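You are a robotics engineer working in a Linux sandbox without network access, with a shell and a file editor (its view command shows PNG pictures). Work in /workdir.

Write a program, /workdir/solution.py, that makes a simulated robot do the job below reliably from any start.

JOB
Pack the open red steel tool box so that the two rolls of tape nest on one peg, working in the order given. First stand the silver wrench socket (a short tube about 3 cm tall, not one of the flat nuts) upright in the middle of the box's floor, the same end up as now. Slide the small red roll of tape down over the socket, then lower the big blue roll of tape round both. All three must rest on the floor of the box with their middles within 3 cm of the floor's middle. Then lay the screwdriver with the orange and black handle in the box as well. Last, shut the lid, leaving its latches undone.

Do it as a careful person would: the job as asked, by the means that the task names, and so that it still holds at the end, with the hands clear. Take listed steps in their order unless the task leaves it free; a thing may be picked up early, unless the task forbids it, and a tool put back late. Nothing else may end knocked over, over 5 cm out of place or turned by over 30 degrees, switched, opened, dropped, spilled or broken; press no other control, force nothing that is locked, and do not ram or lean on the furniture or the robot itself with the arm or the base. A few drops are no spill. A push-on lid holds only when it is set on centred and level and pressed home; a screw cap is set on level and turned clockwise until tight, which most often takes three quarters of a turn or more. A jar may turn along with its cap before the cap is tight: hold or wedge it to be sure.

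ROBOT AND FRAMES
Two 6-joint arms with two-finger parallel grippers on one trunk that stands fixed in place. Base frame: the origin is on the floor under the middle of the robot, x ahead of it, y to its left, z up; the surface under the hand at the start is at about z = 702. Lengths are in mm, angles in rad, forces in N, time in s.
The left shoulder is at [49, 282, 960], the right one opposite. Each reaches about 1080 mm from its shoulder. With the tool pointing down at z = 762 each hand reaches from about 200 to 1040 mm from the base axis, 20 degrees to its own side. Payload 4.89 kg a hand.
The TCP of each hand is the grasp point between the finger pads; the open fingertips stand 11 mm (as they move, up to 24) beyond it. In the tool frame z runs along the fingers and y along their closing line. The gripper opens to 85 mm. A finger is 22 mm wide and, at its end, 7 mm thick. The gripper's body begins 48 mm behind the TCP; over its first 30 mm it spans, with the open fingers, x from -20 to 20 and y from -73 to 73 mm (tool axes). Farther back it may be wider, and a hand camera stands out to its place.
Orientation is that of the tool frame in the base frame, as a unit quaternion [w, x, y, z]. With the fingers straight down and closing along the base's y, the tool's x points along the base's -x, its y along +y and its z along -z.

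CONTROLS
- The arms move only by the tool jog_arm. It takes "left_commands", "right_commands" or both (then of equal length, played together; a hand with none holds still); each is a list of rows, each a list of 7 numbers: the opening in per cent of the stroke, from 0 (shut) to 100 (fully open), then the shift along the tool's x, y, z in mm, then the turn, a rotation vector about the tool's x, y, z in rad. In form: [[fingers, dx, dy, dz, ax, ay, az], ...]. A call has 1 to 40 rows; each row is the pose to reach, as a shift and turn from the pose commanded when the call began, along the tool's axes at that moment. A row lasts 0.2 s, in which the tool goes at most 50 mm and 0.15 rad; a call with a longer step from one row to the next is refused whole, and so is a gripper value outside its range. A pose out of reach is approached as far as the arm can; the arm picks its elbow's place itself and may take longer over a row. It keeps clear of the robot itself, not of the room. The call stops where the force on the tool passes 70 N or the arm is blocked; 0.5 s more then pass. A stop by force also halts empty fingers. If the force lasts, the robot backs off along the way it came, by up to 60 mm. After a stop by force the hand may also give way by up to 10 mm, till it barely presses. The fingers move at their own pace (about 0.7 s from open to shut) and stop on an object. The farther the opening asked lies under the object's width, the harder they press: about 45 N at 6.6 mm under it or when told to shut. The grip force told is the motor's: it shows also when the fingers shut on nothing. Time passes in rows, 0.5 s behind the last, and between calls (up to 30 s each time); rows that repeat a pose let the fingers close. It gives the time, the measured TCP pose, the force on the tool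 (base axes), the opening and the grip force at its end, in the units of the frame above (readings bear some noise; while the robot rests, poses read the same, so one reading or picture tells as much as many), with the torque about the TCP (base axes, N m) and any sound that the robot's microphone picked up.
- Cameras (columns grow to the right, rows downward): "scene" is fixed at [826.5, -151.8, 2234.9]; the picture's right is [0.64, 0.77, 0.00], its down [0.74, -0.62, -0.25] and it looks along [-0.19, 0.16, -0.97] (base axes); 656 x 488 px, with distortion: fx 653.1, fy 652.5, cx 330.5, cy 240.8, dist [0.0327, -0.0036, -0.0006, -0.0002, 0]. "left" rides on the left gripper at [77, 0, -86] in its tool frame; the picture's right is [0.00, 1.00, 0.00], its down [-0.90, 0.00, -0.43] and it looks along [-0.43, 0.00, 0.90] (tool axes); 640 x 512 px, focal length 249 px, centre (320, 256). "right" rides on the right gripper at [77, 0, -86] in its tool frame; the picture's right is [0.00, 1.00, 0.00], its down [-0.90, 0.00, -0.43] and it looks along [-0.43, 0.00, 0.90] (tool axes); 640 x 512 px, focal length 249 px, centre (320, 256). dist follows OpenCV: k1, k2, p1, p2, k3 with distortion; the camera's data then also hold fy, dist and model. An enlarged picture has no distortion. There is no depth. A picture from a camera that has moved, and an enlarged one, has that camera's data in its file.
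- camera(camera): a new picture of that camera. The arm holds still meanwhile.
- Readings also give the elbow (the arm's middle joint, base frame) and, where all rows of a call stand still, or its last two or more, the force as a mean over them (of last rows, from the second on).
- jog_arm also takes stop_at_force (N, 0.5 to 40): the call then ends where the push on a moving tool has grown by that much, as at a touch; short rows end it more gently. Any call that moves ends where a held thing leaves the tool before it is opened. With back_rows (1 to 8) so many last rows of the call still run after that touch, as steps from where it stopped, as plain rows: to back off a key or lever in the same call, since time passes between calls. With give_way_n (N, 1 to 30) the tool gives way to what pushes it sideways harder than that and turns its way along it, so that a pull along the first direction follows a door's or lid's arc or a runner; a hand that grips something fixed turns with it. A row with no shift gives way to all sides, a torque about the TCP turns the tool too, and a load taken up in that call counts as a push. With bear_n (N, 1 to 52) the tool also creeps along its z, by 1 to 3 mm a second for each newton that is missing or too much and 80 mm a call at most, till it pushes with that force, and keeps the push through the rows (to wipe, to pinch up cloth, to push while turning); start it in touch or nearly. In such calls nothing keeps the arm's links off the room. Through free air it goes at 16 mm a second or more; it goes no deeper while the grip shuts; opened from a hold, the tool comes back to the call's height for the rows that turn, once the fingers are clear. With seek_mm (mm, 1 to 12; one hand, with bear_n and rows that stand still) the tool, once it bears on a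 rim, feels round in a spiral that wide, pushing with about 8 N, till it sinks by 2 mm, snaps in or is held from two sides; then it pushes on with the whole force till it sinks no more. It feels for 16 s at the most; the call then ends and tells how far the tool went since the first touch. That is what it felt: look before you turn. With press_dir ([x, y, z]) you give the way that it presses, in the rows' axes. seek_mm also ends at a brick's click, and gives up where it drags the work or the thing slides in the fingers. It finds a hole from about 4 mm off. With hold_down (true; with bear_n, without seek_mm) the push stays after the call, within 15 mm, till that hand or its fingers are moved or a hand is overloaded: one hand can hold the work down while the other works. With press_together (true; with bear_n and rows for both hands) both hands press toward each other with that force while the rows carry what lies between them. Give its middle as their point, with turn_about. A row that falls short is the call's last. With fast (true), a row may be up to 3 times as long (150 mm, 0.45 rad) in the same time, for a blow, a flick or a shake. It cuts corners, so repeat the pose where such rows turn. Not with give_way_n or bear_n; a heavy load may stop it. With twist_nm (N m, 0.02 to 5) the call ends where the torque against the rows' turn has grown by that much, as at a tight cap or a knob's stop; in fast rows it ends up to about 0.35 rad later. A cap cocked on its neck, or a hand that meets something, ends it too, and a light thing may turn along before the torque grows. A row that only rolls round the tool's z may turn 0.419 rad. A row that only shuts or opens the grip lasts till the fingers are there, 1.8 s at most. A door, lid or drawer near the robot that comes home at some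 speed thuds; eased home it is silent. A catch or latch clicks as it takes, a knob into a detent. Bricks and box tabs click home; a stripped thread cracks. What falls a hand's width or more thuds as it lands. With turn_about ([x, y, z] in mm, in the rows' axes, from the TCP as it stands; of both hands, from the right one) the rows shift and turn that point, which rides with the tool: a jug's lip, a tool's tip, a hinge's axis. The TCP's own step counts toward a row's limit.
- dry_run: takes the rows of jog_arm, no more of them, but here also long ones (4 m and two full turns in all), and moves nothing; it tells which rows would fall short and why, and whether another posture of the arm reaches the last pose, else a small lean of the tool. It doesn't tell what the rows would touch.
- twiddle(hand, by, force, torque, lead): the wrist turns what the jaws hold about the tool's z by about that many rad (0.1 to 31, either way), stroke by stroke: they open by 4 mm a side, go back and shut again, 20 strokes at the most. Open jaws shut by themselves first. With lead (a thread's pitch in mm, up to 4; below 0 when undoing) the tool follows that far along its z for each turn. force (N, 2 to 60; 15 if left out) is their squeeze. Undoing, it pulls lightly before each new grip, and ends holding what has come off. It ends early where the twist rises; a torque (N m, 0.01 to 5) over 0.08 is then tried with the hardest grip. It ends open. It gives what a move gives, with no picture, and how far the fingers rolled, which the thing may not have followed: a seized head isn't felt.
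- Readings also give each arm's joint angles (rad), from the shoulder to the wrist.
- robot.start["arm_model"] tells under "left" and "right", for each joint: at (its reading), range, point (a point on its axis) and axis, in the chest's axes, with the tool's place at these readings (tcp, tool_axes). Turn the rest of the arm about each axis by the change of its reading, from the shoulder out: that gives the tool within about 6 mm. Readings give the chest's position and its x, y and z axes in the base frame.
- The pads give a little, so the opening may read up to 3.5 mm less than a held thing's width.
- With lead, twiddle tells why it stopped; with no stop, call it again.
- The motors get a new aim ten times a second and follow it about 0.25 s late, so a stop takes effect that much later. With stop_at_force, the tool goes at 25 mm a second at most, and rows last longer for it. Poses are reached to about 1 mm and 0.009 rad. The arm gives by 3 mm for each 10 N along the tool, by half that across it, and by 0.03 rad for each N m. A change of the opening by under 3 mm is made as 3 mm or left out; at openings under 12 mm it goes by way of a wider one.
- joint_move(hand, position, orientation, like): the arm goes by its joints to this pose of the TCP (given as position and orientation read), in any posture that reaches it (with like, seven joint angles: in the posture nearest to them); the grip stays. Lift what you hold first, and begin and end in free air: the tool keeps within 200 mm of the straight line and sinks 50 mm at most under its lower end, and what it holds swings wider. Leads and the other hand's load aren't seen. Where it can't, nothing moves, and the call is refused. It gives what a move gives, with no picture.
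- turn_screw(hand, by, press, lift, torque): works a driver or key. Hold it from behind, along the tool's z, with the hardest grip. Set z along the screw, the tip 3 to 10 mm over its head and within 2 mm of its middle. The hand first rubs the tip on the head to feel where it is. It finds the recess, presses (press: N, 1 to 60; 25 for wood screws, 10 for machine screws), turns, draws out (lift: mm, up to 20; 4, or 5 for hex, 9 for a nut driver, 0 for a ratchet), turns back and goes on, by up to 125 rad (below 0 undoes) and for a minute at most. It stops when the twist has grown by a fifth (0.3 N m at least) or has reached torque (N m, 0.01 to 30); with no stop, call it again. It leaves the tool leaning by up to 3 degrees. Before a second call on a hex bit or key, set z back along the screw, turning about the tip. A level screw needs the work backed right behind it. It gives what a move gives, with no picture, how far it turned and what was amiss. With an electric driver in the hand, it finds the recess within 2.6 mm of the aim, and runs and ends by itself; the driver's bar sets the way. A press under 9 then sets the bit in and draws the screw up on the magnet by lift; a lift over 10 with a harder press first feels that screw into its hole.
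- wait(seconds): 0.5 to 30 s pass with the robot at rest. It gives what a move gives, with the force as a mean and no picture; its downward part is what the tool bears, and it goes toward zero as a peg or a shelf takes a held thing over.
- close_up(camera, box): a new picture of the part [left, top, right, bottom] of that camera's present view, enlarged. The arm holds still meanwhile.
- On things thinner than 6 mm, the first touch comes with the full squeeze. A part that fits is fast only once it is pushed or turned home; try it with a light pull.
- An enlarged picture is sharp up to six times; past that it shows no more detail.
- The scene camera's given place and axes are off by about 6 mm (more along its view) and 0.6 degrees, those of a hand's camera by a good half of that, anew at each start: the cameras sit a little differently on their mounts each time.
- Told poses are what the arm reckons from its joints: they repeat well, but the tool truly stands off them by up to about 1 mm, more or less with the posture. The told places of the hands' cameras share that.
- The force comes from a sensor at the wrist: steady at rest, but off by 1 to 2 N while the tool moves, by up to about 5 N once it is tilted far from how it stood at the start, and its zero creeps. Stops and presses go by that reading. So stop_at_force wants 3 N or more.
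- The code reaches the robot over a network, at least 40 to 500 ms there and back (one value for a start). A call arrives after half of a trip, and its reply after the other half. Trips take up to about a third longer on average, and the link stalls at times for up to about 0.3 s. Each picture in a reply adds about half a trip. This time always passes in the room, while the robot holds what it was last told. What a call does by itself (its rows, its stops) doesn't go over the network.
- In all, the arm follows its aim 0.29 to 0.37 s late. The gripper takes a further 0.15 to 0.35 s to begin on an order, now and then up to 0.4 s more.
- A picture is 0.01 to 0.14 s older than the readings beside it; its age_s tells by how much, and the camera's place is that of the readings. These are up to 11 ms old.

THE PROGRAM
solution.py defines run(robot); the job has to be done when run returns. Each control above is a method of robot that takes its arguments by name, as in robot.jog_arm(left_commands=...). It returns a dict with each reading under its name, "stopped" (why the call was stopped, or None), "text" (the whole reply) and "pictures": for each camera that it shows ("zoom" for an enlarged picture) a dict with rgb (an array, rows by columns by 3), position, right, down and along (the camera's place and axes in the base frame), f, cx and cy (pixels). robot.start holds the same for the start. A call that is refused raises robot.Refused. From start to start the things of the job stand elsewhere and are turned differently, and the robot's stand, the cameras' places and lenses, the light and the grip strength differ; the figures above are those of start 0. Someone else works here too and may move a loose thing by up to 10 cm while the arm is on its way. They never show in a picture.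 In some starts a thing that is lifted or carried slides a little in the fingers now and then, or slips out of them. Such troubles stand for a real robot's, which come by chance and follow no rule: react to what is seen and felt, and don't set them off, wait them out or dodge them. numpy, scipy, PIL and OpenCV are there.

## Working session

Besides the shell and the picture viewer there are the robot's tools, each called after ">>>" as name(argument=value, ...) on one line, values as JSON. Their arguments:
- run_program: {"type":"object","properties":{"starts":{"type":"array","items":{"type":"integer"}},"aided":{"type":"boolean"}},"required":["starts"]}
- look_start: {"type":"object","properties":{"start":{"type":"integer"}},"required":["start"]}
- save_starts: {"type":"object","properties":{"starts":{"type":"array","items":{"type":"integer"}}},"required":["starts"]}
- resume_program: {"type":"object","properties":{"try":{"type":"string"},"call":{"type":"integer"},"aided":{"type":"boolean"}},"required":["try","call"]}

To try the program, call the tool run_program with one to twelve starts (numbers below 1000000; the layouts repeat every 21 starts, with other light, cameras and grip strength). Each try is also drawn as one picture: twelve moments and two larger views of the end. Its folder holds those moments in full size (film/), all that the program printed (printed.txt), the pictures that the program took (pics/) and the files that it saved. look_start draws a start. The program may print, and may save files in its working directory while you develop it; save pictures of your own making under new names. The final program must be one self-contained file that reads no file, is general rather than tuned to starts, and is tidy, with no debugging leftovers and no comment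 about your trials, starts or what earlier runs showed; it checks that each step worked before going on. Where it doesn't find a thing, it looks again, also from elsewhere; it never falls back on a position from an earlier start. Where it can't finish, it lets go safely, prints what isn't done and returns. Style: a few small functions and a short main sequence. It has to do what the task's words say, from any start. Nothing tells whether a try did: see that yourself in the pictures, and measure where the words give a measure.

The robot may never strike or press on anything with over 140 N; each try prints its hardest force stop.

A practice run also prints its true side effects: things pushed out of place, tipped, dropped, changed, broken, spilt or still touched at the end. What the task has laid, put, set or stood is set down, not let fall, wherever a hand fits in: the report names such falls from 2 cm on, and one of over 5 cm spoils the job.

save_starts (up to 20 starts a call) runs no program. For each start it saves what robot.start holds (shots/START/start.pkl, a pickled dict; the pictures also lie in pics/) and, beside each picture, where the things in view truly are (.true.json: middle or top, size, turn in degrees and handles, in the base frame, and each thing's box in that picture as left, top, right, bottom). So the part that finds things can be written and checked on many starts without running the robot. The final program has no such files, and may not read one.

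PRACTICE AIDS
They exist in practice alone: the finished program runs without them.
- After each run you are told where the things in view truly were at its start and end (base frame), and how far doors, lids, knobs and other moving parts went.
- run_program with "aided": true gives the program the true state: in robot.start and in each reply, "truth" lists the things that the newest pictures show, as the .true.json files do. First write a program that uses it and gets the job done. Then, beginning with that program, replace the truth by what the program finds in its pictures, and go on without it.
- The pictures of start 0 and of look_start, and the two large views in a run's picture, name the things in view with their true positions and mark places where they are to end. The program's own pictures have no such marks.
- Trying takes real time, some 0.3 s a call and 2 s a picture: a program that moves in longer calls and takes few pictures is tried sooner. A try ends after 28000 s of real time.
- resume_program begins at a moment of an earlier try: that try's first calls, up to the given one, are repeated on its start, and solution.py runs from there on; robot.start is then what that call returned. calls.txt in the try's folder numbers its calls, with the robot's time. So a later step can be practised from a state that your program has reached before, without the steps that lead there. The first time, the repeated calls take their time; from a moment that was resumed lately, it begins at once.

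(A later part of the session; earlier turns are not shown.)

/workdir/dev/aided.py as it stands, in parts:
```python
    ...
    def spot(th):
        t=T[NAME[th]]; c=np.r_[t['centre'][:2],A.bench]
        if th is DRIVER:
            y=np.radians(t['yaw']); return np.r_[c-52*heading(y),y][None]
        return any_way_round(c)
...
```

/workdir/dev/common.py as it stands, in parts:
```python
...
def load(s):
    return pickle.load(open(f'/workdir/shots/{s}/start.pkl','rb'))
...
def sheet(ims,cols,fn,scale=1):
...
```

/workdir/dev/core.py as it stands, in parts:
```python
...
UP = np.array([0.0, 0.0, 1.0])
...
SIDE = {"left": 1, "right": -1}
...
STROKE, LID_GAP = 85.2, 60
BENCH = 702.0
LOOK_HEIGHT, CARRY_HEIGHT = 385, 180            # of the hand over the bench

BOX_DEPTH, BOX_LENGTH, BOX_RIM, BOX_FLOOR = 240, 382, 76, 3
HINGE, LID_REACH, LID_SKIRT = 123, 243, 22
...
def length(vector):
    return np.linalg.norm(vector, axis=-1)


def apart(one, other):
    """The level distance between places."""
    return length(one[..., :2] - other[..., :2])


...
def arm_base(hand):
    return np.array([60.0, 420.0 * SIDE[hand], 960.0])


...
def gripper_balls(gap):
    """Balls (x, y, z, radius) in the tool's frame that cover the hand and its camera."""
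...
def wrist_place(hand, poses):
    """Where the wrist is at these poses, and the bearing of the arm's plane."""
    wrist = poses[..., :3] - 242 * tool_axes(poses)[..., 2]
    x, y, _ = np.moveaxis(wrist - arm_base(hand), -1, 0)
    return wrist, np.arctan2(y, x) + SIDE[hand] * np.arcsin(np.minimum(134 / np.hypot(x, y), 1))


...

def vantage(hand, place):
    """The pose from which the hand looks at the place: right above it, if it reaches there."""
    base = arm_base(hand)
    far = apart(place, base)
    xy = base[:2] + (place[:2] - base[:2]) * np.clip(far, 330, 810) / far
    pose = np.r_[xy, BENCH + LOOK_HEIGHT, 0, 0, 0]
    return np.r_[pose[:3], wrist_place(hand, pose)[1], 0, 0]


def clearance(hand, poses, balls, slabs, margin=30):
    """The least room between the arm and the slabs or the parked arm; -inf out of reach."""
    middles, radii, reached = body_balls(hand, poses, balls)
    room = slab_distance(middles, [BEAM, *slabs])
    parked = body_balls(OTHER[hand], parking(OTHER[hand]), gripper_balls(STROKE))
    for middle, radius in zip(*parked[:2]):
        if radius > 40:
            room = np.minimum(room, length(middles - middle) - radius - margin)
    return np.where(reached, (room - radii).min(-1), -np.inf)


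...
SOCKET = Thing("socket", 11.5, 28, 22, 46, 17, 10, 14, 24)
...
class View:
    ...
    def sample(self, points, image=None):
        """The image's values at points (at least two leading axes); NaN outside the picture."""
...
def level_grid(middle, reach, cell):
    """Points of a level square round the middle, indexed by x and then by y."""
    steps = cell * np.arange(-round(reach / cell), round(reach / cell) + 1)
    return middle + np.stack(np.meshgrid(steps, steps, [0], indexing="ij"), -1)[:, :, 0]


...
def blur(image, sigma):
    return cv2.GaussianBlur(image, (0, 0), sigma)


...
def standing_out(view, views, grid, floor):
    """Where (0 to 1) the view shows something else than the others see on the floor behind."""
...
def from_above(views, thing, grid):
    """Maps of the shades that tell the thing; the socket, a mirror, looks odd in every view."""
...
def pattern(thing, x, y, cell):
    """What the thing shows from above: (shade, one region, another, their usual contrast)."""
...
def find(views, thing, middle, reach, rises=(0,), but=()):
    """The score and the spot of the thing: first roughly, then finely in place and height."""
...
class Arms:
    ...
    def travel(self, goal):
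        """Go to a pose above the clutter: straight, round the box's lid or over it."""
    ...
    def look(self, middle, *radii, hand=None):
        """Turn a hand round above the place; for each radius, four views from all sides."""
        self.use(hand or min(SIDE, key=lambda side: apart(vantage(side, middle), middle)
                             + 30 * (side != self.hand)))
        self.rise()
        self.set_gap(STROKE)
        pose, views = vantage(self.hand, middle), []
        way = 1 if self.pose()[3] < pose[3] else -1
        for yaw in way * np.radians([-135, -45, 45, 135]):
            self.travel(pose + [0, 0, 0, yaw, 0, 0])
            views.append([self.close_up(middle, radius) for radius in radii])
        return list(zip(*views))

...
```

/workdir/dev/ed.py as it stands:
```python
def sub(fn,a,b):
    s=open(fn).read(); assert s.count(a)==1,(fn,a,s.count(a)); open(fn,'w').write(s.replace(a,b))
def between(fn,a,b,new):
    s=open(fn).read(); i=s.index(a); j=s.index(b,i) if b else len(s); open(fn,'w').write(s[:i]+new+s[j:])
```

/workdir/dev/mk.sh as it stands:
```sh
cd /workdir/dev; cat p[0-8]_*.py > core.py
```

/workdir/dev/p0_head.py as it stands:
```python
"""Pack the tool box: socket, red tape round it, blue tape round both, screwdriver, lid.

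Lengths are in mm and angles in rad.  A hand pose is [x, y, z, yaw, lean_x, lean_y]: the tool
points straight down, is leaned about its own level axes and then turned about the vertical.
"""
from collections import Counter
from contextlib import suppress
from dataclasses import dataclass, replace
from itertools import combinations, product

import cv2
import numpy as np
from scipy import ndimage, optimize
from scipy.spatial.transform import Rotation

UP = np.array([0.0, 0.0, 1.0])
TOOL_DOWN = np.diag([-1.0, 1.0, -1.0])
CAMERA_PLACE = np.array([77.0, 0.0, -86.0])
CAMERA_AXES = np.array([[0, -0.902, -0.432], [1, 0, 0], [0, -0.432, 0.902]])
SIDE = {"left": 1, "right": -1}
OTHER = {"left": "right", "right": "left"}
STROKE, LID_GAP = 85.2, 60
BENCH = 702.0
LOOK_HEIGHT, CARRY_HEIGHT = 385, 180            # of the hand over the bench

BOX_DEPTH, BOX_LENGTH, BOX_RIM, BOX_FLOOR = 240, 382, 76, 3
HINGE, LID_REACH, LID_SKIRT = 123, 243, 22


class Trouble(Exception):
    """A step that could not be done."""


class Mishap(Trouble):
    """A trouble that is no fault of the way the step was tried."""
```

```bash
cd /workdir/dev && cat p7_job.py; cat harness.py; cat rep.sh; cat ed.py
```

```text
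# ---------------------------------------------------------------- the job

SEARCH_PLACES = [(400, -110), (720, 70), (400, -470), (720, -290), (400, 250), (720, 430),
                 (720, -650), (400, 610), (400, -830)]


class Packer(Arms):
    """The steps of the job, each checked by what the hands see and feel."""

    def __init__(self, robot):
        super().__init__(robot)
        self.spots = {}         # where things were last seen or held
        self.homes = {}         # what stood round them where they were first found
        self.handled = set()    # things that the fingers may have touched
        self.packed = 0         # how many things, in their order, are in place
        self.failed = []        # hands and poses that did not work
        self.doubted = []       # spots where a close view missed the thing

    def prepare(self):
        for self.hand in SIDE:
            self.park()
        for hand in ("right", "left"):
            self.calibrate(hand)
        self.locate_box()

    def locate_box(self):
        score, box = find_box([self.overview()])
        for x, y in SEARCH_PLACES:
            if score > 40:
                self.box = box
                return self.refit_box(self.look(box.middle, 600)[0])
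            score, box = find_box(self.look(np.array([x, y, BENCH]), 600)[0])
        raise Trouble("the tool box is not to be seen")

    def refit_box(self, views):
        guesses = [replace(self.box, middle=self.box.point([x, 0, 0])) for x in (-30, 0, 30)]
        rough = max((fit_box(views, guess, 8) for guess in guesses), key=first)[1]
        score, self.box = fit_box(views, rough, 2.5, swing=True)
        return score

    def hints(self, thing):
        """Places to look at: where it was last, where the scene camera sees it, then all round."""
        if thing in self.spots:
            yield self.spots[thing]
        if thing is not SOCKET:
            score, spot = find([self.overview()], thing, np.array([550, 0, BENCH]), 800)
            if score > 0.35:
                yield spot
        for x, y in SEARCH_PLACES:
            yield np.array([x, y, BENCH])

    def believable(self, thing, score, spot, views):
        """Whether a match is the thing; the socket is easily mistaken, so it is checked more."""
        if thing is not SOCKET:
            return score > 0.6
        grid = level_grid(spot[:3], 40, 1.25)
        free = np.mean(agreement(views, grid)[apart(grid, spot) > 22] > 0.55) > 0.5
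        fallen = thing in self.handled and score > 0.7
        return free and (fallen or socket_stance(views, spot, sure=1.6)[0] == "upright")

    def locate(self, thing):
        """The thing's spot and the views that show it from right above."""
        rises, misled = (0, BOX_FLOOR) if thing is SOCKET else (0, 15, 30, 55), []
        for place in self.hints(thing):
            for turn_to in range(4):
                views, = self.look(place, 250 if thing is SOCKET and not turn_to else 190)
                score, spot = find(views, thing, np.r_[place[:2], BENCH], 240, rises, misled)
                if score < 0.45:
                    break
                if apart(spot, place) < 30:
                    if self.believable(thing, score, spot, views):
                        return spot, views
                    misled.append(spot)
                place = spot
        raise Trouble(f"the {thing.name} is not to be seen")

    def targets(self, thing):
        if thing is DRIVER:
            return driver_targets(self.box, self.spots[BLUE_TAPE])
        floor = self.box.point([0, 0, BOX_FLOOR])
        inside = floor if thing is SOCKET else self.spots[THINGS[THINGS.index(thing) - 1]]
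        return any_way_round(np.r_[inside[:2], floor[2]])

    def take(self, move):
        thing, spot = move.thing, move.spot
        self.use(move.hand)
        self.set_gap(thing.opening)
        self.travel(at_height(move.grip, BENCH + CARRY_HEIGHT))
        self.feel(shifted(move.grip, 55 * UP))
        seen_before = any(apart(spot, other) < 5 for other in self.doubted)
        if not (seen_before or still_there(self.picture(), thing, spot)):
            self.doubted.append(spot)
            raise Mishap(f"the {thing.name} has been moved")
        self.handled.add(thing)
        if self.feel(move.grip) > 4 or abs(self.set_gap(0) - thing.width) > 5:
            raise Trouble(f"the {thing.name} could not be gripped")
        middles, radii = thing.balls(spot)
        self.load = np.column_stack([(middles - move.grip[:3]) @ tool_axes(move.grip), radii])

    def set_down(self, thing, pose):
        """Lower the held thing until it rests, let it go and draw the hand out."""
        self.feel(shifted(pose, -7 * UP), step=1.2, force=5)
        self.load = None
        self.set_gap(self.gap() + (6 if thing is BLUE_TAPE else 14))
        self.follow([shifted(self.pose(), 40 * UP)], 10)

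    def put(self, move):
        thing, release = move.thing, move.release
        self.travel(at_height(release, BENCH + CARRY_HEIGHT))
        self.feel(shifted(release, 50 * UP))
        if thing.core:
            expected = move.target[:3] + (self.pose() - release)[:3]
            score, seen = find([self.picture()], thing, expected, 20, (0, -8))
            if score > 0.5:
                release = shifted(release, expected - seen[:3])
                self.feel(shifted(release, 38 * UP))
        if self.feel(shifted(release, 9 * UP), step=3, force=6) > (3 if thing.core else 8):
            raise Trouble(f"something is in the way of the {thing.name}")
        if thing is BLUE_TAPE:
            # Off centre toward the gripped side, the inner finger has room beside the red roll.
            release = shifted(release, 7 * heading(move.target[3] + np.pi / 2))
            self.feel(shifted(release, 9 * UP), step=3, force=6)
        self.set_down(thing, release)

    def let_go(self, move):
        """Set a held thing down where it was taken, or if there is no way back, where it is."""
        if self.load is not None:
            with suppress(Trouble):
                self.travel(at_height(move.grip, BENCH + CARRY_HEIGHT))
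        if self.load is not None:
            with suppress(Trouble):
                below = at_height(self.pose(), move.grip[2])
                self.feel(shifted(below, 12 * UP))
                self.set_down(move.thing, below)
        self.load = None
        self.set_gap(move.thing.opening)

    def carry(self, move):
        """Make the move; whatever happens, the hand ends empty."""
        try:
            self.take(move)
            self.put(move)
            self.spots[move.thing] = move.target
        except Trouble as trouble:
            if not isinstance(trouble, Mishap):
                self.failed.append((move.hand, move.grip if self.load is None else move.release))
            self.let_go(move)
            self.spots[move.thing] = self.pose()
            raise

    def pack(self, thing):
        spot, views = self.locate(thing)
        clutter = Clutter(views, spot, thing)
        self.homes.setdefault(thing, clutter)
        if thing is SOCKET and thing in self.handled:
            stance, spot[3] = socket_stance(views, spot)
            if stance != "upright":
                return self.right_socket(spot, stance == "lying", clutter)
        ways = level_ways(thing, spot, self.targets(thing))
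        self.carry(best_move(thing, ways, (self.box.slabs(), clutter),
                             (self.box.slabs(hemmed_in=True), clutter), self.failed))

    def unpack(self, thing):
        """Take the thing back to the bench, so that those before it can be put right."""
        spot, views = self.locate(thing)
        self.spots[thing] = spot
        if self.box.holds(spot):
            home, slabs = self.homes[thing], self.box.slabs()
            targets = home.spot[None] if thing is DRIVER else any_way_round(home.spot)
            self.carry(best_move(thing, level_ways(thing, spot, targets),
                                 (slabs, Clutter(views, spot, thing)), (slabs, home), self.failed))

    def right_socket(self, spot, lying, clutter):
        """Tip the socket toward upright, or take it to where there is room for that."""
        home, slabs = self.homes[SOCKET], self.box.slabs()
        there = clutter if apart(spot, home.spot) < 120 else home
        places = [place for place in there.free_places() if not self.box.holds(place)]
        targets = np.vstack([any_way_round(place) for place in places[:8]])
        ways = [*tipping_ways(spot, lying, targets),
                *level_ways(LYING_SOCKET if lying else SOCKET, spot, targets, cost=15)]
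        self.carry(best_move(SOCKET, ways, (slabs, clutter), (slabs, there), self.failed))

    def in_place(self, thing, views):
        """Whether the thing rests on the box's floor as it should."""
        floor = self.box.point([0, 0, BOX_FLOOR])
        rises = (0,) if thing is SOCKET else (0, 15)
        score, spot = find(views, thing, floor, 190 if thing is DRIVER else 40, rises)
        if thing is SOCKET and score < 0.55:    # the red roll round it hides its outline
            score, spot = find(views, RED_TAPE, floor, 40)
        if score < 0.55:
            return False
        self.spots[thing] = spot
        if thing is SOCKET:
            return apart(spot, floor) < 14 and socket_stance(views, spot, sure=2)[0] == "upright"
        if thing is DRIVER:
            return spot[2] < floor[2] + 14 and all(map(self.box.holds, thing.balls(spot)[0]))
        inside = self.spots[THINGS[THINGS.index(thing) - 1]]
        return apart(spot, floor) < 26 and apart(spot, inside) < 12 and spot[2] < floor[2] + 5

    def count_packed(self):
        """How many of the things, in their order, are in place."""
        wide, close = self.look(self.box.middle, 600, 190)
        self.refit_box(wide)
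        for count, thing in enumerate(THINGS):
            if thing not in self.handled or not self.in_place(thing, close):
                return count
        return len(THINGS)

    def fill_box(self):
        """Pack the first thing that is not in place, again and again, until all of them are."""
        troubles = Counter()
        for _ in range(24):
            early = [thing for thing in THINGS[self.packed + 1:]
                     if thing in self.spots and self.box.holds(self.spots[thing])]
            try:
                if early:
                    self.unpack(early[-1])
                else:
                    self.pack(THINGS[self.packed])
            except Trouble as trouble:
                troubles[str(trouble)] += 1
                if troubles[str(trouble)] > 5:
                    raise
                print("trying again:", trouble)
            self.packed = self.count_packed()
            if self.packed == len(THINGS):
                return
        raise Trouble("too many tries")

    def lower_lid(self, views):
        hand, poses, way_out = plan_lid(self.box, Clutter(views, self.box.middle, reach=330))
        self.use(hand)
        self.set_gap(LID_GAP)
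        self.travel(poses[0])
        if self.feel(poses[1]) > 4 or self.feel(poses[2]) > 8:
            raise Trouble("the fingers did not get round the lid's edge")
        self.follow(poses[3:-2], 20)
        self.follow(poses[-2:], 4, stop_at_force=15)
        under = self.pose()
        self.follow([shifted(under, way_out)], 1.5)
        self.follow([shifted(under, 1.7 * way_out + 54 * UP)], 15)
        self.box.opening = 0

    def lid_is_shut(self):
        """Whether the lid's top, near its front edge, lies as low as on a shut box."""
        front = self.box.point([-80, 0, 0])
        heights = relief(self.look(front, 200)[0], level_grid(front, 25, 1.25))
        return np.mean(abs(heights - BOX_RIM - LID_SKIRT) < 5) > 0.5

    def shut_lid(self):
        for _ in range(3):
            try:
                self.lower_lid(self.look(self.box.middle, 600)[0])
            except Trouble as trouble:
                print("trying again:", trouble)
                self.follow([shifted(self.pose(), -65 * tool_axes(self.pose())[:, 2])], 15)
            if self.lid_is_shut():
                return
            self.locate_box()
            if self.box.opening < 1:
                break
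        raise Trouble("the lid is not shut")


def run(robot):
    packer = Packer(robot)
    try:
        packer.prepare()
        packer.fill_box()
        packer.shut_lid()
        print("done: the box is packed and shut")
    except (Trouble, robot.Refused) as trouble:
        undone = [f"pack the {thing.name}" for thing in THINGS[packer.packed:]] + ["shut the lid"]
        print(f"not done: {', '.join(undone)} ({trouble})")
    with suppress(Trouble):
        packer.park()
"""dev only: logs what the program sees and does"""
import sys,pickle,time,traceback,warnings,numpy as np
import core
from core import *
NAME={'socket':'socket','red tape':'insulating tape','blue tape':'masking tape','screwdriver':'cross screwdriver'}
LOG=[]; T={}; ME={}
def f(x):
    if isinstance(x,np.ndarray): return '['+' '.join(f'{v:.1f}' if abs(v)>7 or k<3 else f'{v:.2f}' for k,v in enumerate(x.ravel()[:6]))+']'
    if isinstance(x,(float,np.floating)): return f'{x:.2f}'
    if isinstance(x,core.Thing): return x.name
    if isinstance(x,core.Box): return f'Box({f(x.middle)} {np.degrees(x.yaw):.1f} {np.degrees(x.opening):.1f})'
    if isinstance(x,core.Move): return f'Move({x.thing.name} {x.hand} grip {f(x.grip)} rel {f(x.release)})'
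    if isinstance(x,core.View): return 'V'
    if isinstance(x,(list,tuple)): return '('+' '.join(f(v) for v in x[:6])+')'
    if isinstance(x,(str,int,bool,np.bool_)) or x is None: return str(x)
    return '.'
def tr(th):
    t=T.get(NAME.get(th.name,'socket')); return f" TRUE {t['centre']} tilt {t['tilt']} yaw {t['yaw']}" if t else ''
def hook(owner,name,show,keep=False):
    old=getattr(owner,name)
    def new(*a,**k):
        try: r=old(*a,**k)
        except Exception as e:
            if not getattr(e,'told',0): print(f'   !! {name}: {e!r} pose {f(ME["p"].pose())} gap {ME["p"].gap()} t={ME["p"].reading["time"]}'); e.told=1
            raise
        s=show(a,r)
        if s is not None: print(f'{ME["p"].reading["time"]:6.0f} #{ME["n"]} {name} {s}')
        if keep and len(LOG)<160: LOG.append(dict(tag=name,args=a[1:] if isinstance(owner,type) else a,result=r,truth=dict(T),time=ME['p'].reading['time']))
        return r
    setattr(owner,name,new)
class Spy:
    def __init__(s,r): s.r=r; s.start=r.start; s.Refused=r.Refused; s.note(r.start)
    def note(s,r):
        for t in r.get('truth',[]):
            if 'top' in t or t['name']!='red tool box': T[t['name']]=t
    def __getattr__(s,n):
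        def call(**k):
            r=getattr(s.r,n)(**k); s.note(r); ME['n']+=1
            if r.get('stopped') and 'as much as was asked' not in r['stopped']: print('   STOP',r['stopped'][:150])
            for l in r['text'].split('\n'):
                if 'heard' in l and 'nothing' not in l: print('   SOUND',l[:80],r.get('time'))
            return r
        return call
def install(robot):
    sys.stdout=open('out.txt','w',buffering=1); ME['n']=0
    warnings.showwarning=lambda m,c,fn,ln,*a: print('   WARN',m,ln)
    P=core.Packer; old=P.__init__
    def init(s,r): ME['p']=s; old(s,r)
    P.__init__=init
    hook(core,'find',lambda a,r:f'{len(a[0])}v {f(a[1])} {f(r)}{tr(a[1])}',True)
    hook(core,'still_there',lambda a,r:f'{r}{tr(a[1])}',True)
    hook(core,'find_box',lambda a,r:f(r)); hook(core,'mount_error',lambda a,r:f(r*[1,1,1,57,57,57]))
    hook(core,'best_move',lambda a,r:f(r)); hook(core,'plan_lid',lambda a,r:f(r[0])+f(r[1][-1]))
    hook(P,'look',lambda a,r:f'{a[0].hand} {f(a[1][:2])} {a[2:]}',True)
    hook(P,'refit_box',lambda a,r:f(r)+' '+f(a[0].box)+str(T.get('red tool box',{}).get('top','')))
    hook(P,'feel',lambda a,r:f'short {r:.1f} at {f(a[0].pose()[:3])} F {a[0].reading[a[0].hand+"_force"]}' if r>1.6 else None)
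    hook(P,'take',lambda a,r:f'gap {a[0].gap()} force {a[0].reading[a[0].hand+"_grip_force"]}')
    for n in ('count_packed','lid_is_shut','believable'): hook(P,n,lambda a,r:str(r))
    for n in ('put','lower_lid','travel','follow','locate','let_go'): hook(P,n,lambda a,r:None)
    for n in EXTRA:
        if hasattr(core,n): hook(core,n,lambda a,r:f(r)+tr(core.SOCKET),True)
    return Spy(robot)
EXTRA=['socket_stance']
def run(robot,main=None):
    t0=time.process_time(); spy=install(robot)
    try: (main or core.run)(spy)
    except BaseException: traceback.print_exc(file=sys.stdout); raise
    finally:
        print('cpu',round(time.process_time()-t0),'calls',ME['n']); pickle.dump(LOG,open('log.pkl','wb'))
for d in /workdir/runs/$1_start*; do echo "== ${d##*start} $(tail -1 $d/out.txt)"; grep -E "!!|STOP|done|WARN|Error|SOUND" $d/out.txt | grep -v "held thing left" | cut -c1-140 | head -${2:-10}; done
def sub(fn,a,b):
    s=open(fn).read(); assert s.count(a)==1,(fn,a,s.count(a)); open(fn,'w').write(s.replace(a,b))
def between(fn,a,b,new):
    s=open(fn).read(); i=s.index(a); j=s.index(b,i) if b else len(s); open(fn,'w').write(s[:i]+new+s[j:])
```

```bash
cd /workdir/dev && cat common.py logs.py; ls ../runs; cat ../runs/016_start50/out.txt | cut -c1-170 | head -40; ls ../runs/016_start50 ../shots
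```

```text
import json,pickle,numpy as np,cv2,glob,os
def load(s):
    return pickle.load(open(f'/workdir/shots/{s}/start.pkl','rb'))
def truth(s):
    T={}
    for c in ['scene','left','right']:
        for t in json.load(open(f'/workdir/shots/{s}/pics/000_{c}.true.json'))['things']:
            T.setdefault(t['name'],t)
    return T
def sheet(ims,cols,fn,scale=1):
    h=max(i.shape[0] for i in ims); w=max(i.shape[1] for i in ims)
    rows=(len(ims)+cols-1)//cols
    S=np.zeros((rows*h,cols*w,3),np.uint8)
    for k,i in enumerate(ims):
        if i.ndim==2: i=np.dstack([i]*3)
        S[k//cols*h:k//cols*h+i.shape[0],k%cols*w:k%cols*w+i.shape[1]]=i
    if scale!=1: S=cv2.resize(S,None,fx=scale,fy=scale,interpolation=cv2.INTER_AREA if scale<1 else cv2.INTER_CUBIC)
    cv2.imwrite(fn,S[...,::-1])
from base import *
def ortho(P,c,z,size,res,ex=(0,-1,0),ey=(-1,0,0)):
    w,h=int(size[0]/res),int(size[1]/res)
    u,v=np.meshgrid((np.arange(w)-w/2)*res,(np.arange(h)-h/2)*res)
    X=np.array([c[0],c[1],z])+u[...,None]*np.array(ex)+v[...,None]*np.array(ey)
    m=proj(P,X).astype(np.float32)
    return cv2.remap(P['rgb'],m[...,0],m[...,1],cv2.INTER_CUBIC)
def grid(im,res,step=20):
    im=im.copy(); h,w=im.shape[:2]
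    for k in range(-30,31):
        x=int(w/2+k*step/res); y=int(h/2+k*step/res)
        cv2.line(im,(x,0),(x,12),(255,255,0)); cv2.line(im,(0,y),(12,y),(255,255,0))
        if k%2==0: cv2.putText(im,str(k*step),(x-10,25),0,.4,(255,255,0)); cv2.putText(im,str(k*step),(14,y+4),0,.4,(255,255,0))
    return im
import pickle,glob,numpy as np
RUNS={0:'009_start0',**{s:f'010_start{s}' for s in (2,5,6,8,10,13,14,16)}}
_c={}
def log(s):
    if s not in _c: _c[s]=pickle.load(open(f'/workdir/runs/{RUNS.get(s,s)}/log.pkl','rb'))
    return _c[s]
def tags(s,tag,hand=None): return [e for e in log(s) if e['tag']==tag and hand in (None,e['hand'])]
def views(s,tag,group=None):
    import core
    M=pickle.load(open('/workdir/dev/mounts.pkl','rb')); E=tags(s,tag)
    if group is not None: E=E[4*group:4*group+4] if group>=0 else E[-4:]
    return [core.View.of(e['P']).corrected(M[s,e['hand']]) if 'dist' not in e['P'] else core.View.of(e['P']) for e in E],E
def u8(a): return np.uint8(np.clip(np.nan_to_num(a),0,255))[::-1,::-1].copy()
def tc(e,name): return np.r_[e['truth'][name]['centre'][:2],702.]
003_start10
004_start0
005_start0
006_start0
007_start0
008_start13
009_start0
010_start10
010_start13
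010_start14
010_start16
010_start2
010_start5
010_start6
010_start8
011_start1
011_start3
012_start22
012_start24
012_start26
012_start30
013_start42
013_start43
013_start44
013_start45
013_start46
013_start47
013_start48
013_start49
013_start50
013_start51
013_start52
014_start44
015_start44
016_start42
016_start46
016_start48
016_start50
016_start53
016_start54
016_start55
016_start56
016_start57
016_start58
    22 #11 look right [480.0 -80.0] (260,)
    28 #15 mount_error [3.7 1.5 -0.3 0.19 0.29 0.47]
    51 #25 look left [480.0 -80.0] (260,)
    58 #29 mount_error [1.3 -1.4 -7.8 0.27 -0.31 -0.27]
    66 #31 find_box (81.54 Box([731.5 191.0 702.0] -1.8 99.4))
    82 #40 look left [731.5 191.0] (600,)
    82 #40 refit_box 114.74 Box([740.4 189.8 702.0] -1.2 100.5)[739.0, 189.0, 705.0]
    97 #49 look left [400.0 -110.0] (250,)
    97 #49 find 4v socket (0.56 [417.5 28.0 702.0 0.00]) TRUE [262.0, -255.0, 716.0] tilt 0 yaw 19.0
   112 #58 look left [417.5 28.0] (190,)
   112 #58 find 4v socket (0.51 [423.5 32.5 702.0 0.00]) TRUE [262.0, -255.0, 716.0] tilt 0 yaw 19.0
   112 #58 socket_stance (lying 0.00) TRUE [262.0, -255.0, 716.0] tilt 0 yaw 19.0
   112 #58 believable False
   126 #67 look left [423.5 32.5] (190,)
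   126 #67 find 4v socket (0.41 [321.5 -91.5 702.0 0.00]) TRUE [262.0, -255.0, 716.0] tilt 0 yaw 19.0
   141 #76 look left [720.0 70.0] (250,)
   141 #76 find 4v socket (0.47 [658.5 -112.0 702.0 0.00]) TRUE [262.0, -255.0, 716.0] tilt 0 yaw 19.0
   156 #85 look left [658.5 -112.0] (190,)
   156 #85 find 4v socket (0.52 [613.5 -58.0 702.0 0.00]) TRUE [262.0, -255.0, 716.0] tilt 0 yaw 19.0
   170 #94 look left [613.5 -58.0] (190,)
   170 #94 find 4v socket (0.46 [701.5 5.0 705.0 0.00]) TRUE [262.0, -255.0, 716.0] tilt 0 yaw 19.0
   184 #103 look left [701.5 5.0] (190,)
   184 #103 find 4v socket (0.53 [757.0 -2.5 705.0 0.00]) TRUE [262.0, -255.0, 716.0] tilt 0 yaw 19.0
   205 #113 look right [400.0 -470.0] (250,)
   205 #113 find 4v socket (0.28 [484.5 -422.0 702.0 0.00]) TRUE [262.0, -255.0, 716.0] tilt 0 yaw 19.0
   221 #122 look right [720.0 -290.0] (250,)
   221 #122 find 4v socket (0.54 [843.0 -378.5 702.0 0.00]) TRUE [262.0, -255.0, 716.0] tilt 0 yaw 19.0
   235 #131 look right [843.0 -378.5] (190,)
   235 #131 find 4v socket (0.57 [844.5 -279.5 702.0 0.00]) TRUE [262.0, -255.0, 716.0] tilt 0 yaw 19.0
   250 #140 look right [844.5 -279.5] (190,)
   250 #140 find 4v socket (0.59 [844.5 -378.5 702.0 0.00]) TRUE [262.0, -255.0, 716.0] tilt 0 yaw 19.0
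   264 #149 look right [844.5 -378.5] (190,)
   264 #149 find 4v socket (0.55 [843.5 -280.5 702.0 0.00]) TRUE [262.0, -255.0, 716.0] tilt 0 yaw 19.0
   281 #158 look right [400.0 250.0] (250,)
   281 #158 find 4v socket (0.36 [348.0 121.5 702.0 0.00]) TRUE [262.0, -255.0, 716.0] tilt 0 yaw 19.0
   304 #168 look left [720.0 430.0] (250,)
   304 #168 find 4v socket (0.35 [487.0 400.0 705.0 0.00]) TRUE [262.0, -255.0, 716.0] tilt 0 yaw 19.0
   325 #178 look right [720.0 -650.0] (250,)
   325 #178 find 4v socket (0.67 [847.5 -746.0 705.0 0.00]) TRUE [262.0, -255.0, 716.0] tilt 0 yaw 19.0
   340 #187 look right [847.5 -746.0] (190,)
../runs/016_start50:
calls.txt
film
film.png
log.pkl
out.txt
pics
printed.txt
solution.py

../shots:
0
1
10
11
12
13
14
15
16
17
18
19
2
20
21
22
23
24
25
26
27
28
29
3
30
31
32
33
34
35
36
37
38
39
4
5
6
7
8
9
```

```bash
cd /workdir/dev && cat ../runs/016_start56/out.txt | cut -c1-190 | head -30; python -c "
import pickle
d=pickle.load(open('sock_cands.pkl','rb'))
print(type(d),len(d)); print([type(x) for x in d[0]] if not isinstance(d[0],dict) else d[0].keys())
"; ls *.py *.pkl
```

```text
    24 #11 look right [480.0 -80.0] (260,)
    32 #15 mount_error [-1.3 1.5 -12.4 0.16 -0.18 0.20]
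    58 #25 look left [480.0 -80.0] (260,)
    66 #29 mount_error [2.4 1.2 -1.1 -0.15 0.06 -0.06]
    75 #31 find_box (87.19 Box([673.8 193.3 702.0] -1.2 100.7))
    94 #40 look left [673.8 193.3] (600,)
    94 #40 refit_box 109.91 Box([689.4 190.6 702.0] -1.2 100.5)[689.0, 190.0, 705.0]
   111 #49 look left [400.0 -110.0] (250,)
   111 #49 find 4v socket (0.98 [221.5 -198.5 705.0 0.00]) TRUE [222.0, -198.0, 716.0] tilt 0 yaw 6.0
   !! travel: Trouble('the left hand finds no free way') pose [400.1 -110.1 1087.4 1.57 -0.00 -0.00] gap 85.2 t=114.2
trying again: the left hand finds no free way
   133 #63 look left [689.4 190.6] (600, 190)
   133 #63 refit_box 116.98 Box([689.4 190.6 702.0] -1.2 100.5)[689.0, 190.0, 705.0]
   133 #63 count_packed 0
   151 #72 look left [400.0 -110.0] (250,)
   151 #72 find 4v socket (0.96 [221.5 -197.5 705.0 0.00]) TRUE [222.0, -198.0, 716.0] tilt 0 yaw 6.0
   !! travel: Trouble('the left hand finds no free way') pose [400.4 -110.0 1087.2 1.57 0.00 -0.00] gap 85.2 t=154.0
trying again: the left hand finds no free way
   173 #86 look left [689.4 190.6] (600, 190)
   173 #86 refit_box 116.27 Box([689.1 191.0 702.0] -1.1 100.5)[689.0, 190.0, 705.0]
   173 #86 count_packed 0
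   191 #95 look left [400.0 -110.0] (250,)
   191 #95 find 4v socket (0.97 [222.5 -197.5 705.0 0.00]) TRUE [222.0, -198.0, 716.0] tilt 0 yaw 6.0
   !! travel: Trouble('the left hand finds no free way') pose [399.6 -109.6 1086.9 1.57 0.00 0.00] gap 85.2 t=193.7
trying again: the left hand finds no free way
   212 #109 look left [689.1 191.0] (600, 190)
   212 #109 refit_box 117.86 Box([689.5 191.0 702.0] -1.3 100.4)[689.0, 190.0, 705.0]
   212 #109 count_packed 0
   231 #118 look left [400.0 -110.0] (250,)
   231 #118 find 4v socket (0.96 [222.5 -197.5 705.0 0.00]) TRUE [222.0, -198.0, 716.0] tilt 0 yaw 6.0
<class 'list'> 50
[<class 'str'>, <class 'numpy.bool'>, <class 'float'>, <class 'numpy.ndarray'>, <class 'tuple'>, <class 'numpy.ndarray'>]
aided.py
base.py
collect.py
common.py
core.py
ed.py
harness.py
logs.py
mounts.pkl
p0_head.py
p1_geom.py
p2_plan.py
p4_view.py
p5_find.py
p6_arms.py
p7_job.py
raw_stance.py
sock_cands.pkl
stances.pkl
t_50.py
t_box.py
t_box2.py
t_cal.py
t_cal2.py
t_cal3.py
t_clut.py
t_false.py
t_false2.py
t_false3.py
t_find.py
t_front.py
t_lid.py
t_misc.py
t_plan.py
t_route.py
t_sock.py
t_sock2.py
t_stance0.py
t_stance1.py
t_stance2.py
t_stance3.py
t_stance4.py
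t_stance5.py
```

```bash
cd /workdir/dev && cat > t_50.py <<'E'
import pickle,numpy as np,cv2,core
from core import *
from common import sheet
L=pickle.load(open('../runs/016_start50/log.pkl','rb'))
e=[x for x in L if x['tag']=='find'][0]
views=e['args'][0]; true=np.array([262.,-255,702])
grid=level_grid(true+14*UP,80,1.5)
maps=from_above(views,SOCKET,grid)
x,y,_=np.moveaxis(level_grid(0,24,1.5),-1,0)
tests=np.array([cv2.filter2D(maps[s],-1,a/a.sum()-b/b.sum())/u for s,a,b,u in pattern(SOCKET,x,y,1.5)])
c=len(grid)//2
print(np.round(tests[:,c,c],2))
u8=lambda a:np.uint8(np.clip(np.nan_to_num(a),0,255))[::-1,::-1].copy()
ims=[u8(v.sample(grid)) for v in views]+[u8(255*maps['odd'])]+[u8(255*standing_out(v,views,grid,702)) for v in views]
sheet(ims,5,'a.png',2.5)
print(find(views,SOCKET,true,30))
E
python t_50.py
```

```text
[0.95 0.98 0.87 0.11 0.05 0.57 0.87 0.89]
(0.5092447196827066, array([ 262.5, -256.5,  702. ,    0. ]))
```

View /workdir/dev/a.png

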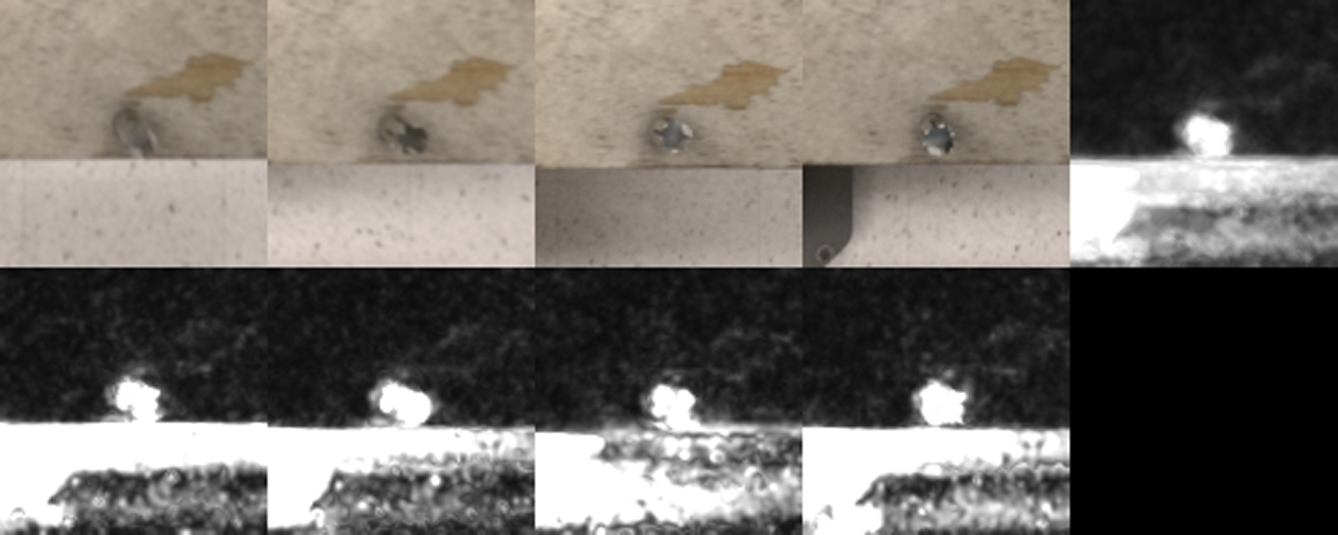

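```bash
cd /workdir/dev && cat > t_rank.py <<'E'
import pickle,numpy as np,cv2,core,glob,sys
from core import *
from multiprocessing import Pool
offsets = level_grid(0, 16, 0.5)[..., :2]
def upright(views,spot):
    grid = level_grid(spot[:3] + 19 * UP, 21, 0.5)
    tones = [np.log(np.nan_to_num(view.sample(grid).mean(-1)) + 20) for view in views]
    slope=np.array([np.dstack(np.gradient(blur(tone, 1))) for tone in tones])
    def mean(image, region):
        return cv2.filter2D(np.float32(image), -1, region / region.sum())[32:-32, 32:-32]
    def ring(slope, inner, outer):
        edges, radius = np.median(length(slope), 0) + 1e-4, length(offsets)
        quarters = [(offsets * signs >= 0).all(-1) for signs in product((-1, 1), repeat=2)]
        return np.array([mean(edges, (radius >= inner) & (radius < outer) & q) for q in quarters])
    return 0.7*(ring(slope, 7, 10.5).min(0) / ring(slope, 0, 6).mean(0)).max()
def cands(views,middle,reach,floor=0.05,n=10):
    grid=level_grid(middle+14*UP,reach+36,1.5)
    maps=from_above(views,SOCKET,grid)
    x,y,_=np.moveaxis(level_grid(0,24,1.5),-1,0)
    tests=np.array([cv2.filter2D(maps[s],-1,a/a.sum()-b/b.sum())/u for s,a,b,u in pattern(SOCKET,x,y,1.5)])
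    score=(apart(grid,middle)<=reach)*np.exp(np.log(np.maximum(tests,floor)).mean(0))
    out=[]
    for _ in range(n):
        at=np.unravel_index(score.argmax(),score.shape); sp=np.r_[grid[at][:2],702,0]
        out.append((float(score[at]),sp,upright(views,sp))); score=score*(apart(grid,sp)>20)
    return out
def job(fn):
    L=pickle.load(open(fn,'rb')); res=[]
    for e in L:
        if e['tag']=='find' and e['args'][1].name=='socket' and len(e['args'][0])==4 and e['args'][3]==240:
            t=e['truth'].get('socket'); 
            if not t: continue
            views,_,mid=e['args'][:3]; tc=np.array(t['centre'])
            C=cands(views,mid[:3],240)
            T=[(k,round(s,2),round(u,2)) for k,(s,sp,u) in enumerate(C) if apart(sp,tc)<8]
            F=[(round(s,2),round(u,2),sp[:2].round()) for s,sp,u in C if apart(sp,tc)>=8]
            res.append((fn.split('/')[2],round(float(apart(tc,mid))),t['tilt'],T,max(F,key=lambda a:a[1]),max(F,key=lambda a:a[0])[:2]))
    return res
if __name__=='__main__':
    fns=sorted(glob.glob('../runs/01[36]_*/log.pkl'))
    with Pool(4) as p:
        for r in p.map(job,fns):
            for x in r: print(*x)
E
nproc; time python t_rank.py 2>&1 | sed 's/np.float32//g; s/np.float64//g; s/array//g' | awk '!seen[$1 $2]++' | head -90
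```

```text
2
013_start43 149 0 [(0, 0.98, (4.8))] (0.3, (1.0), ([ 530., -152.])) (0.54, (0.22))
013_start43 1 0 [(0, 1.06, (6.82))] (0.3, (1.8), ([ 366., -372.])) (0.4, (0.78))
013_start44 159 0 [(0, 0.97, (1.63))] (0.43, (0.78), ([522.,   8.])) (0.56, (0.22))
013_start44 2 0 [(0, 0.91, (3.21))] (0.39, (1.41), ([504., -76.])) (0.4, (0.76))
013_start45 50 0 [(0, 1.01, (6.31))] (0.34, (0.71), ([405., 115.])) (0.51, (0.24))
013_start45 1 0 [(0, 1.01, (5.98))] (0.3, (0.95), ([567., -28.])) (0.48, (0.22))
013_start46 92 0 [(0, 0.71, (1.53))] (0.37, (1.03), ([ 488., -191.])) (0.42, (0.99))
013_start46 0 0 [(0, 1.04, (3.98))] (0.24, (0.94), ([582., -66.])) (0.38, (0.72))
013_start46 55 0 [(0, 1.03, (5.37))] (0.31, (0.91), ([ 522., -191.])) (0.38, (0.76))
013_start46 2 0 [(0, 1.02, (3.36))] (0.21, (1.31), ([ 515., -179.])) (0.32, (0.74))
013_start47 91 0 [(0, 0.98, (2.38))] (0.34, (1.12), ([ 334., -198.])) (0.55, (0.22))
013_start47 3 0 [(0, 1.04, (3.64))] (0.29, (0.72), ([440., 106.])) (0.58, (0.28))
013_start49 127 0 [(0, 0.96, (4.96))] (0.42, (0.92), ([405., -29.])) (0.42, (0.92))
013_start49 3 0 [(0, 0.98, (7.62))] (0.26, (1.22), ([ 564., -227.])) (0.38, (0.68))
013_start49 81 0 [(0, 1.0, (7.63))] (0.3, (0.75), ([373., -35.])) (0.45, (0.73))
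013_start51 68 0 [(0, 0.91, (5.1))] (0.41, (0.96), ([ 544., -208.])) (0.55, (0.29))
013_start51 0 0 [(0, 0.95, (5.58))] (0.35, (0.97), ([ 508., -173.])) (0.56, (0.3))
013_start52 152 0 [(0, 0.83, (1.29))] (0.3, (1.13), ([340., -12.])) (0.56, (0.28))
013_start52 1 0 [(0, 0.62, (2.75))] (0.19, (1.0), ([348.,  -2.])) (0.49, (0.39))
016_start42 83 0 [(0, 0.96, (8.12))] (0.34, (0.89), ([490.,  32.])) (0.53, (0.25))
016_start42 1 0 [(0, 1.07, (6.38))] (0.24, (1.02), ([ 235., -156.])) (0.31, (0.51))
016_start46 116 0 [(0, 0.86, (1.34))] (0.38, (0.99), ([ 522., -226.])) (0.42, (0.76))
016_start46 2 0 [(0, 1.04, (4.09))] (0.23, (0.87), ([583., -65.])) (0.36, (0.64))
016_start48 199 0 [(0, 0.89, (1.07))] (0.4, (1.09), ([ 373., -318.])) (0.56, (0.26))
016_start48 2 0 [(0, 1.01, (5.0))] (0.31, (1.64), ([ 326., -302.])) (0.4, (1.08))
016_start48 84 0 [(0, 0.88, (7.18))] (0.42, (1.42), ([ 327., -303.])) (0.57, (0.26))
016_start50 200 0 [(1, 0.51, (0.97))] (0.36, (1.09), ([ 328., -112.])) (0.58, (0.47))
016_start50 323 0 [] (0.4, (1.29), ([362., -77.])) (0.56, (0.3))
016_start50 330 0 [] (0.39, (1.29), ([362., -77.])) (0.56, (0.27))
016_start50 562 0 [] (0.29, (1.17), ([824., -16.])) (0.43, (0.62))
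016_start50 421 0 [] (0.27, (0.78), ([688.,   5.])) (0.48, (0.58))
016_start50 403 0 [] (0.4, (1.03), ([702.,   5.])) (0.41, (0.85))
016_start50 511 0 [] (0.42, (1.07), ([700.,  -1.])) (0.46, (0.93))
016_start50 255 0 [] (0.21, (2.42), ([ 428., -473.])) (0.26, (0.54))
016_start50 459 0 [] (0.38, (0.69), ([660., -72.])) (0.55, (0.34))
016_start50 594 0 [] (0.4, (0.37), ([ 910., -306.])) (0.59, (0.26))
016_start50 583 0 [] (0.35, (0.67), ([ 861., -190.])) (0.6, (0.31))
016_start50 595 0 [] (0.41, (0.39), ([ 910., -282.])) (0.58, (0.28))
016_start50 524 0 [] (0.33, (1.08), ([236., 350.])) (0.53, (0.38))
016_start50 824 0 [] (0.27, (1.29), ([718., 370.])) (0.32, (0.72))
016_start50 605 0 [] (0.32, (1.0), ([ 642., -850.])) (0.59, (0.46))
016_start50 764 0 [] (0.51, (0.72), ([ 878., -616.])) (0.51, (0.72))
016_start50 713 0 [] (0.38, (0.89), ([ 846., -690.])) (0.84, (0.41))
016_start50 762 0 [] (0.5, (0.7), ([ 876., -616.])) (0.5, (0.7))
016_start50 876 0 [] (0.27, (1.31), ([586., 630.])) (0.52, (1.15))
016_start50 865 0 [] (0.58, (1.01), ([518., 572.])) (0.58, (1.01))
016_start50 886 0 [] (0.56, (0.96), ([518., 573.])) (0.56, (0.96))
016_start50 591 0 [] (0.23, (0.94), ([ 230., -803.])) (0.35, (0.7))
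016_start50 324 0 [] (0.39, (1.28), ([362., -76.])) (0.57, (0.26))
016_start50 489 0 [] (0.42, (1.03), ([700.,  -1.])) (0.46, (0.82))
016_start50 582 0 [] (0.38, (0.42), ([ 972., -290.])) (0.59, (0.31))
016_start50 765 0 [] (0.25, (1.35), ([ 826., -758.])) (0.51, (0.68))
016_start50 864 0 [] (0.21, (1.1), ([533., 422.])) (0.57, (1.03))
016_start50 885 0 [] (0.56, (0.98), ([518., 572.])) (0.56, (0.98))
016_start50 325 0 [] (0.39, (1.26), ([362., -78.])) (0.58, (0.28))
016_start50 763 0 [] (0.48, (0.69), ([ 878., -616.])) (0.48, (0.69))
016_start50 866 0 [] (0.59, (1.02), ([518., 572.])) (0.59, (1.02))
016_start50 327 0 [] (0.37, (1.39), ([361., -77.])) (0.58, (0.29))
016_start53 96 0 [(0, 0.98, (4.52))] (0.39, (1.0), ([ 328., -161.])) (0.42, (0.79))
016_start53 1 0 [(0, 1.02, (5.08))] (0.33, (1.3), ([ 330., -162.])) (0.33, (1.3))
016_start54 157 0 [(0, 0.84, (1.77))] (0.32, (1.0), ([312., -98.])) (0.48, (0.29))
016_start54 2 0 [(0, 0.92, (4.15))] (0.35, (1.08), ([ 275., -130.])) (0.37, (0.9))
016_start55 126 0 [(0, 0.92, (5.75))] (0.32, (0.84), ([ 234., -256.])) (0.62, (0.2))
016_start55 2 0 [(0, 1.01, (6.17))] (0.25, (0.85), ([ 234., -234.])) (0.45, (0.52))
016_start55 92 0 [(0, 0.95, (3.04))] (0.29, (0.79), ([323., -17.])) (0.59, (0.22))
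016_start55 0 0 [(0, 0.96, (3.07))] (0.25, (0.89), ([ 234., -274.])) (0.4, (0.68))
016_start56 199 0 [(0, 0.96, (1.83))] (0.42, (1.2), ([322., -66.])) (0.59, (0.23))
016_start57 131 0 [(0, 0.91, (2.41))] (0.37, (1.06), ([494., -48.])) (0.62, (0.3))
016_start57 1 0 [(0, 0.93, (5.01))] (0.31, (1.06), ([494., -16.])) (0.66, (0.3))
016_start58 284 0 [] (0.35, (0.71), ([445., -23.])) (0.58, (0.26))
016_start58 192 0 [] (0.32, (0.9), ([552., -78.])) (0.58, (0.29))
016_start58 189 0 [] (0.35, (0.86), ([ 524., -264.])) (0.59, (0.27))
016_start58 77 0 [(0, 1.0, (3.88))] (0.29, (0.76), ([742.,  16.])) (0.45, (0.53))
016_start58 130 0 [(0, 0.93, (7.1))] (0.35, (0.84), ([780., 145.])) (0.4, (0.61))
016_start58 2 0 [(0, 1.0, (4.98))] (0.26, (0.76), ([750., 120.])) (0.45, (0.59))
real	0m49.038s
user	1m3.323s
sys	0m3.684s
```

```bash
cd /workdir/dev && cat > t_vant.py <<'E'
from core import *
import time
balls=gripper_balls(STROKE)
for hand in SIDE:
    print(hand)
    for x in range(1000,150,-50):
        row=''
        for y in range(900,-901,-50):
            pose=np.r_[x,y,BENCH+LOOK_HEIGHT,0,0,0.]
            pose[3]=wrist_place(hand,pose)[1]
            poses=pose+np.outer(np.radians(np.arange(-135,136,45)),[0,0,0,1,0,0])
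            c=clearance(hand,poses,balls,[]).min(); c0=clearance(hand,poses,balls,[],0).min()
            row+=' #' if c>0 else ' +' if c0>0 else ' -' if np.isfinite(c) else ' .'
        print(f'{x:5d}',row)
E
python t_vant.py
```

```text
left
 1000  . . . . . . . . . . . . . . . . . . . . . . . . . . . . . . . . . . . . .
  950  . . . . . . . . . . . . . . . . . . . . . . . . . . . . . . . . . . . . .
  900  . . . . . . . . . . . . . . . . . . . . . . . . . . . . . . . . . . . . .
  850  . . . . . # # # # # # # # # # . . . . . . . . . . . . . . . . . . . . . .
  800  . . . # # # # # # # # # # # # # # # . . . . . . . . . . . . . . . . . . .
  750  . # # # # # # # # # # # # # # # # # # . . . . . . . . . . . . . . . . . .
  700  # # # # # # # # # # # # # # # # # # # # # . . . . . . . . . . . . . . . .
  650  # # # # # # # # # # # # # # # # # # # # # # . . . . . . . . . . . . . . .
  600  # # # # # # # # # # # # # # # # # # # # # # # . . . . . . . . . . . . . .
  550  # # # # # # # # # # # # # # # # # # # # # # # . . . . . . . . . . . . . .
  500  # # # # # # # # # # # # # # # # # # # # # # # # . . . . . . . . . . . . .
  450  # # # # # # # # # # # # # # # # # # # # # # # # # . . . . . . . . . . . .
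  400  # # # # # # # # # # # # # # # # # # # # # # # # # . . . . . . . . . . . .
  350  # # # # # # # # # # # # # # # # # # # # # # # # # # . . . . . . . . . . .
  300  # # # # # # # # # # # # # # # # # # # # # # + - - - . . . . . . . . . . .
  250  # # # # # # # # . . . . # # # # # # # # # # - - - - . . . . . . . . . . .
  200  # # # # # # # . . . . . . # # # # # # # # + - - - - . . . . . . . . . . .
right
 1000  . . . . . . . . . . . . . . . . . . . . . . . . . . . . . . . . . . . . .
  950  . . . . . . . . . . . . . . . . . . . . . . . . . . . . . . . . . . . . .
  900  . . . . . . . . . . . . . . . . . . . . . . . . . . . . . . . . . . . . .
  850  . . . . . . . . . . . . . . . . . . . . . . # # # # # # # # # # . . . . .
  800  . . . . . . . . . . . . . . . . . . . # # # # # # # # # # # # # # # . . .
  750  . . . . . . . . . . . . . . . . . . # # # # # # # # # # # # # # # # # # .
  700  . . . . . . . . . . . . . . . . # # # # # # # # # # # # # # # # # # # # #
  650  . . . . . . . . . . . . . . . # # # # # # # # # # # # # # # # # # # # # #
  600  . . . . . . . . . . . . . . # # # # # # # # # # # # # # # # # # # # # # #
  550  . . . . . . . . . . . . . . # # # # # # # # # # # # # # # # # # # # # # #
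  500  . . . . . . . . . . . . . # # # # # # # # # # # # # # # # # # # # # # # #
  450  . . . . . . . . . . . . # # # # # # # # # # # # # # # # # # # # # # # # #
  400  . . . . . . . . . . . . # # # # # # # # # # # # # # # # # # # # # # # # #
  350  . . . . . . . . . . . # # # # # # # # # # # # # # # # # # # # # # # # # #
  300  . . . . . . . . . . . - - - + # # # # # # # # # # # # # # # # # # # # # #
  250  . . . . . . . . . . . - - - - # # # # # # # # # # . . . . # # # # # # # #
  200  . . . . . . . . . . . - - - - + # # # # # # # # . . . . . . # # # # # # #
```

```bash
cd /workdir/dev && cp -r /workdir/dev /tmp/dev_backup_1 2>/dev/null; python - <<'E'
from ed import *
between('p1_geom.py','def vantage(hand, place):','def clearance(','')
s=open('p1_geom.py').read().rstrip('\n')+'''


def vantage(hand, place):
    """The pose, as nearly above the place as may be, at which the hand can turn round."""
    base = arm_base(hand)[:2]
    far = apart(place, base)
    nearest = base + (place[:2] - base) * np.clip(far, 310, 810) / far
    for xy in np.linspace(nearest, [500, 300 * SIDE[hand]], 40):
        pose = np.r_[xy, BENCH + LOOK_HEIGHT, 0, 0, 0]
        pose[3] = wrist_place(hand, pose)[1]
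        if clearance(hand, pose + LOOK_TURNS, gripper_balls(STROKE), []).min() > 5:
            break
    return pose


'''
open('p1_geom.py','w').write(s)
sub('p0_head.py','''LOOK_HEIGHT, CARRY_HEIGHT = 385, 180            # of the hand over the bench
''','''LOOK_HEIGHT, CARRY_HEIGHT = 385, 180            # of the hand over the bench
LOOK_TURNS = np.outer(np.radians([-135, -45, 45, 135]), [0, 0, 0, 1, 0, 0])
''')
sub('p6_arms.py','''        way = 1 if self.pose()[3] < pose[3] else -1
        for yaw in way * np.radians([-135, -45, 45, 135]):
            self.travel(pose + [0, 0, 0, yaw, 0, 0])
''','''        for step in LOOK_TURNS if self.pose()[3] < pose[3] else -LOOK_TURNS:
            self.travel(pose + step)
''')
E
sh mk.sh; python - <<'E'
import sys; sys.path.insert(0,'/workdir/dev')
from core import *
for p in ([222,-198],[262,-255],[222,0],[200,250],[720,430],[400,-830],[1000,0],[230,-400]):
    p=np.r_[p,702.]; print(p,[vantage(h,p)[:2].round() for h in SIDE])
E
```

```text
[ 222. -198.  702.] [array([ 258., -134.]), array([ 243., -170.])]
[ 262. -255.  702.] [array([ 286., -198.]), array([ 300., -224.])]
[222.   0. 702.] [array([222.,   0.]), array([222.,   0.])]
[200. 250. 702.] [array([257., 181.]), array([262., 137.])]
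[720. 430. 702.] [array([720., 430.]), array([557., 220.])]
[ 400. -830.  702.] [array([ 313., -243.]), array([ 400., -830.])]
[1000.    0.  702.] [array([800.,  90.]), array([800., -90.])]
[ 230. -400.  702.] [array([ 288., -218.]), array([ 368., -384.])]
```

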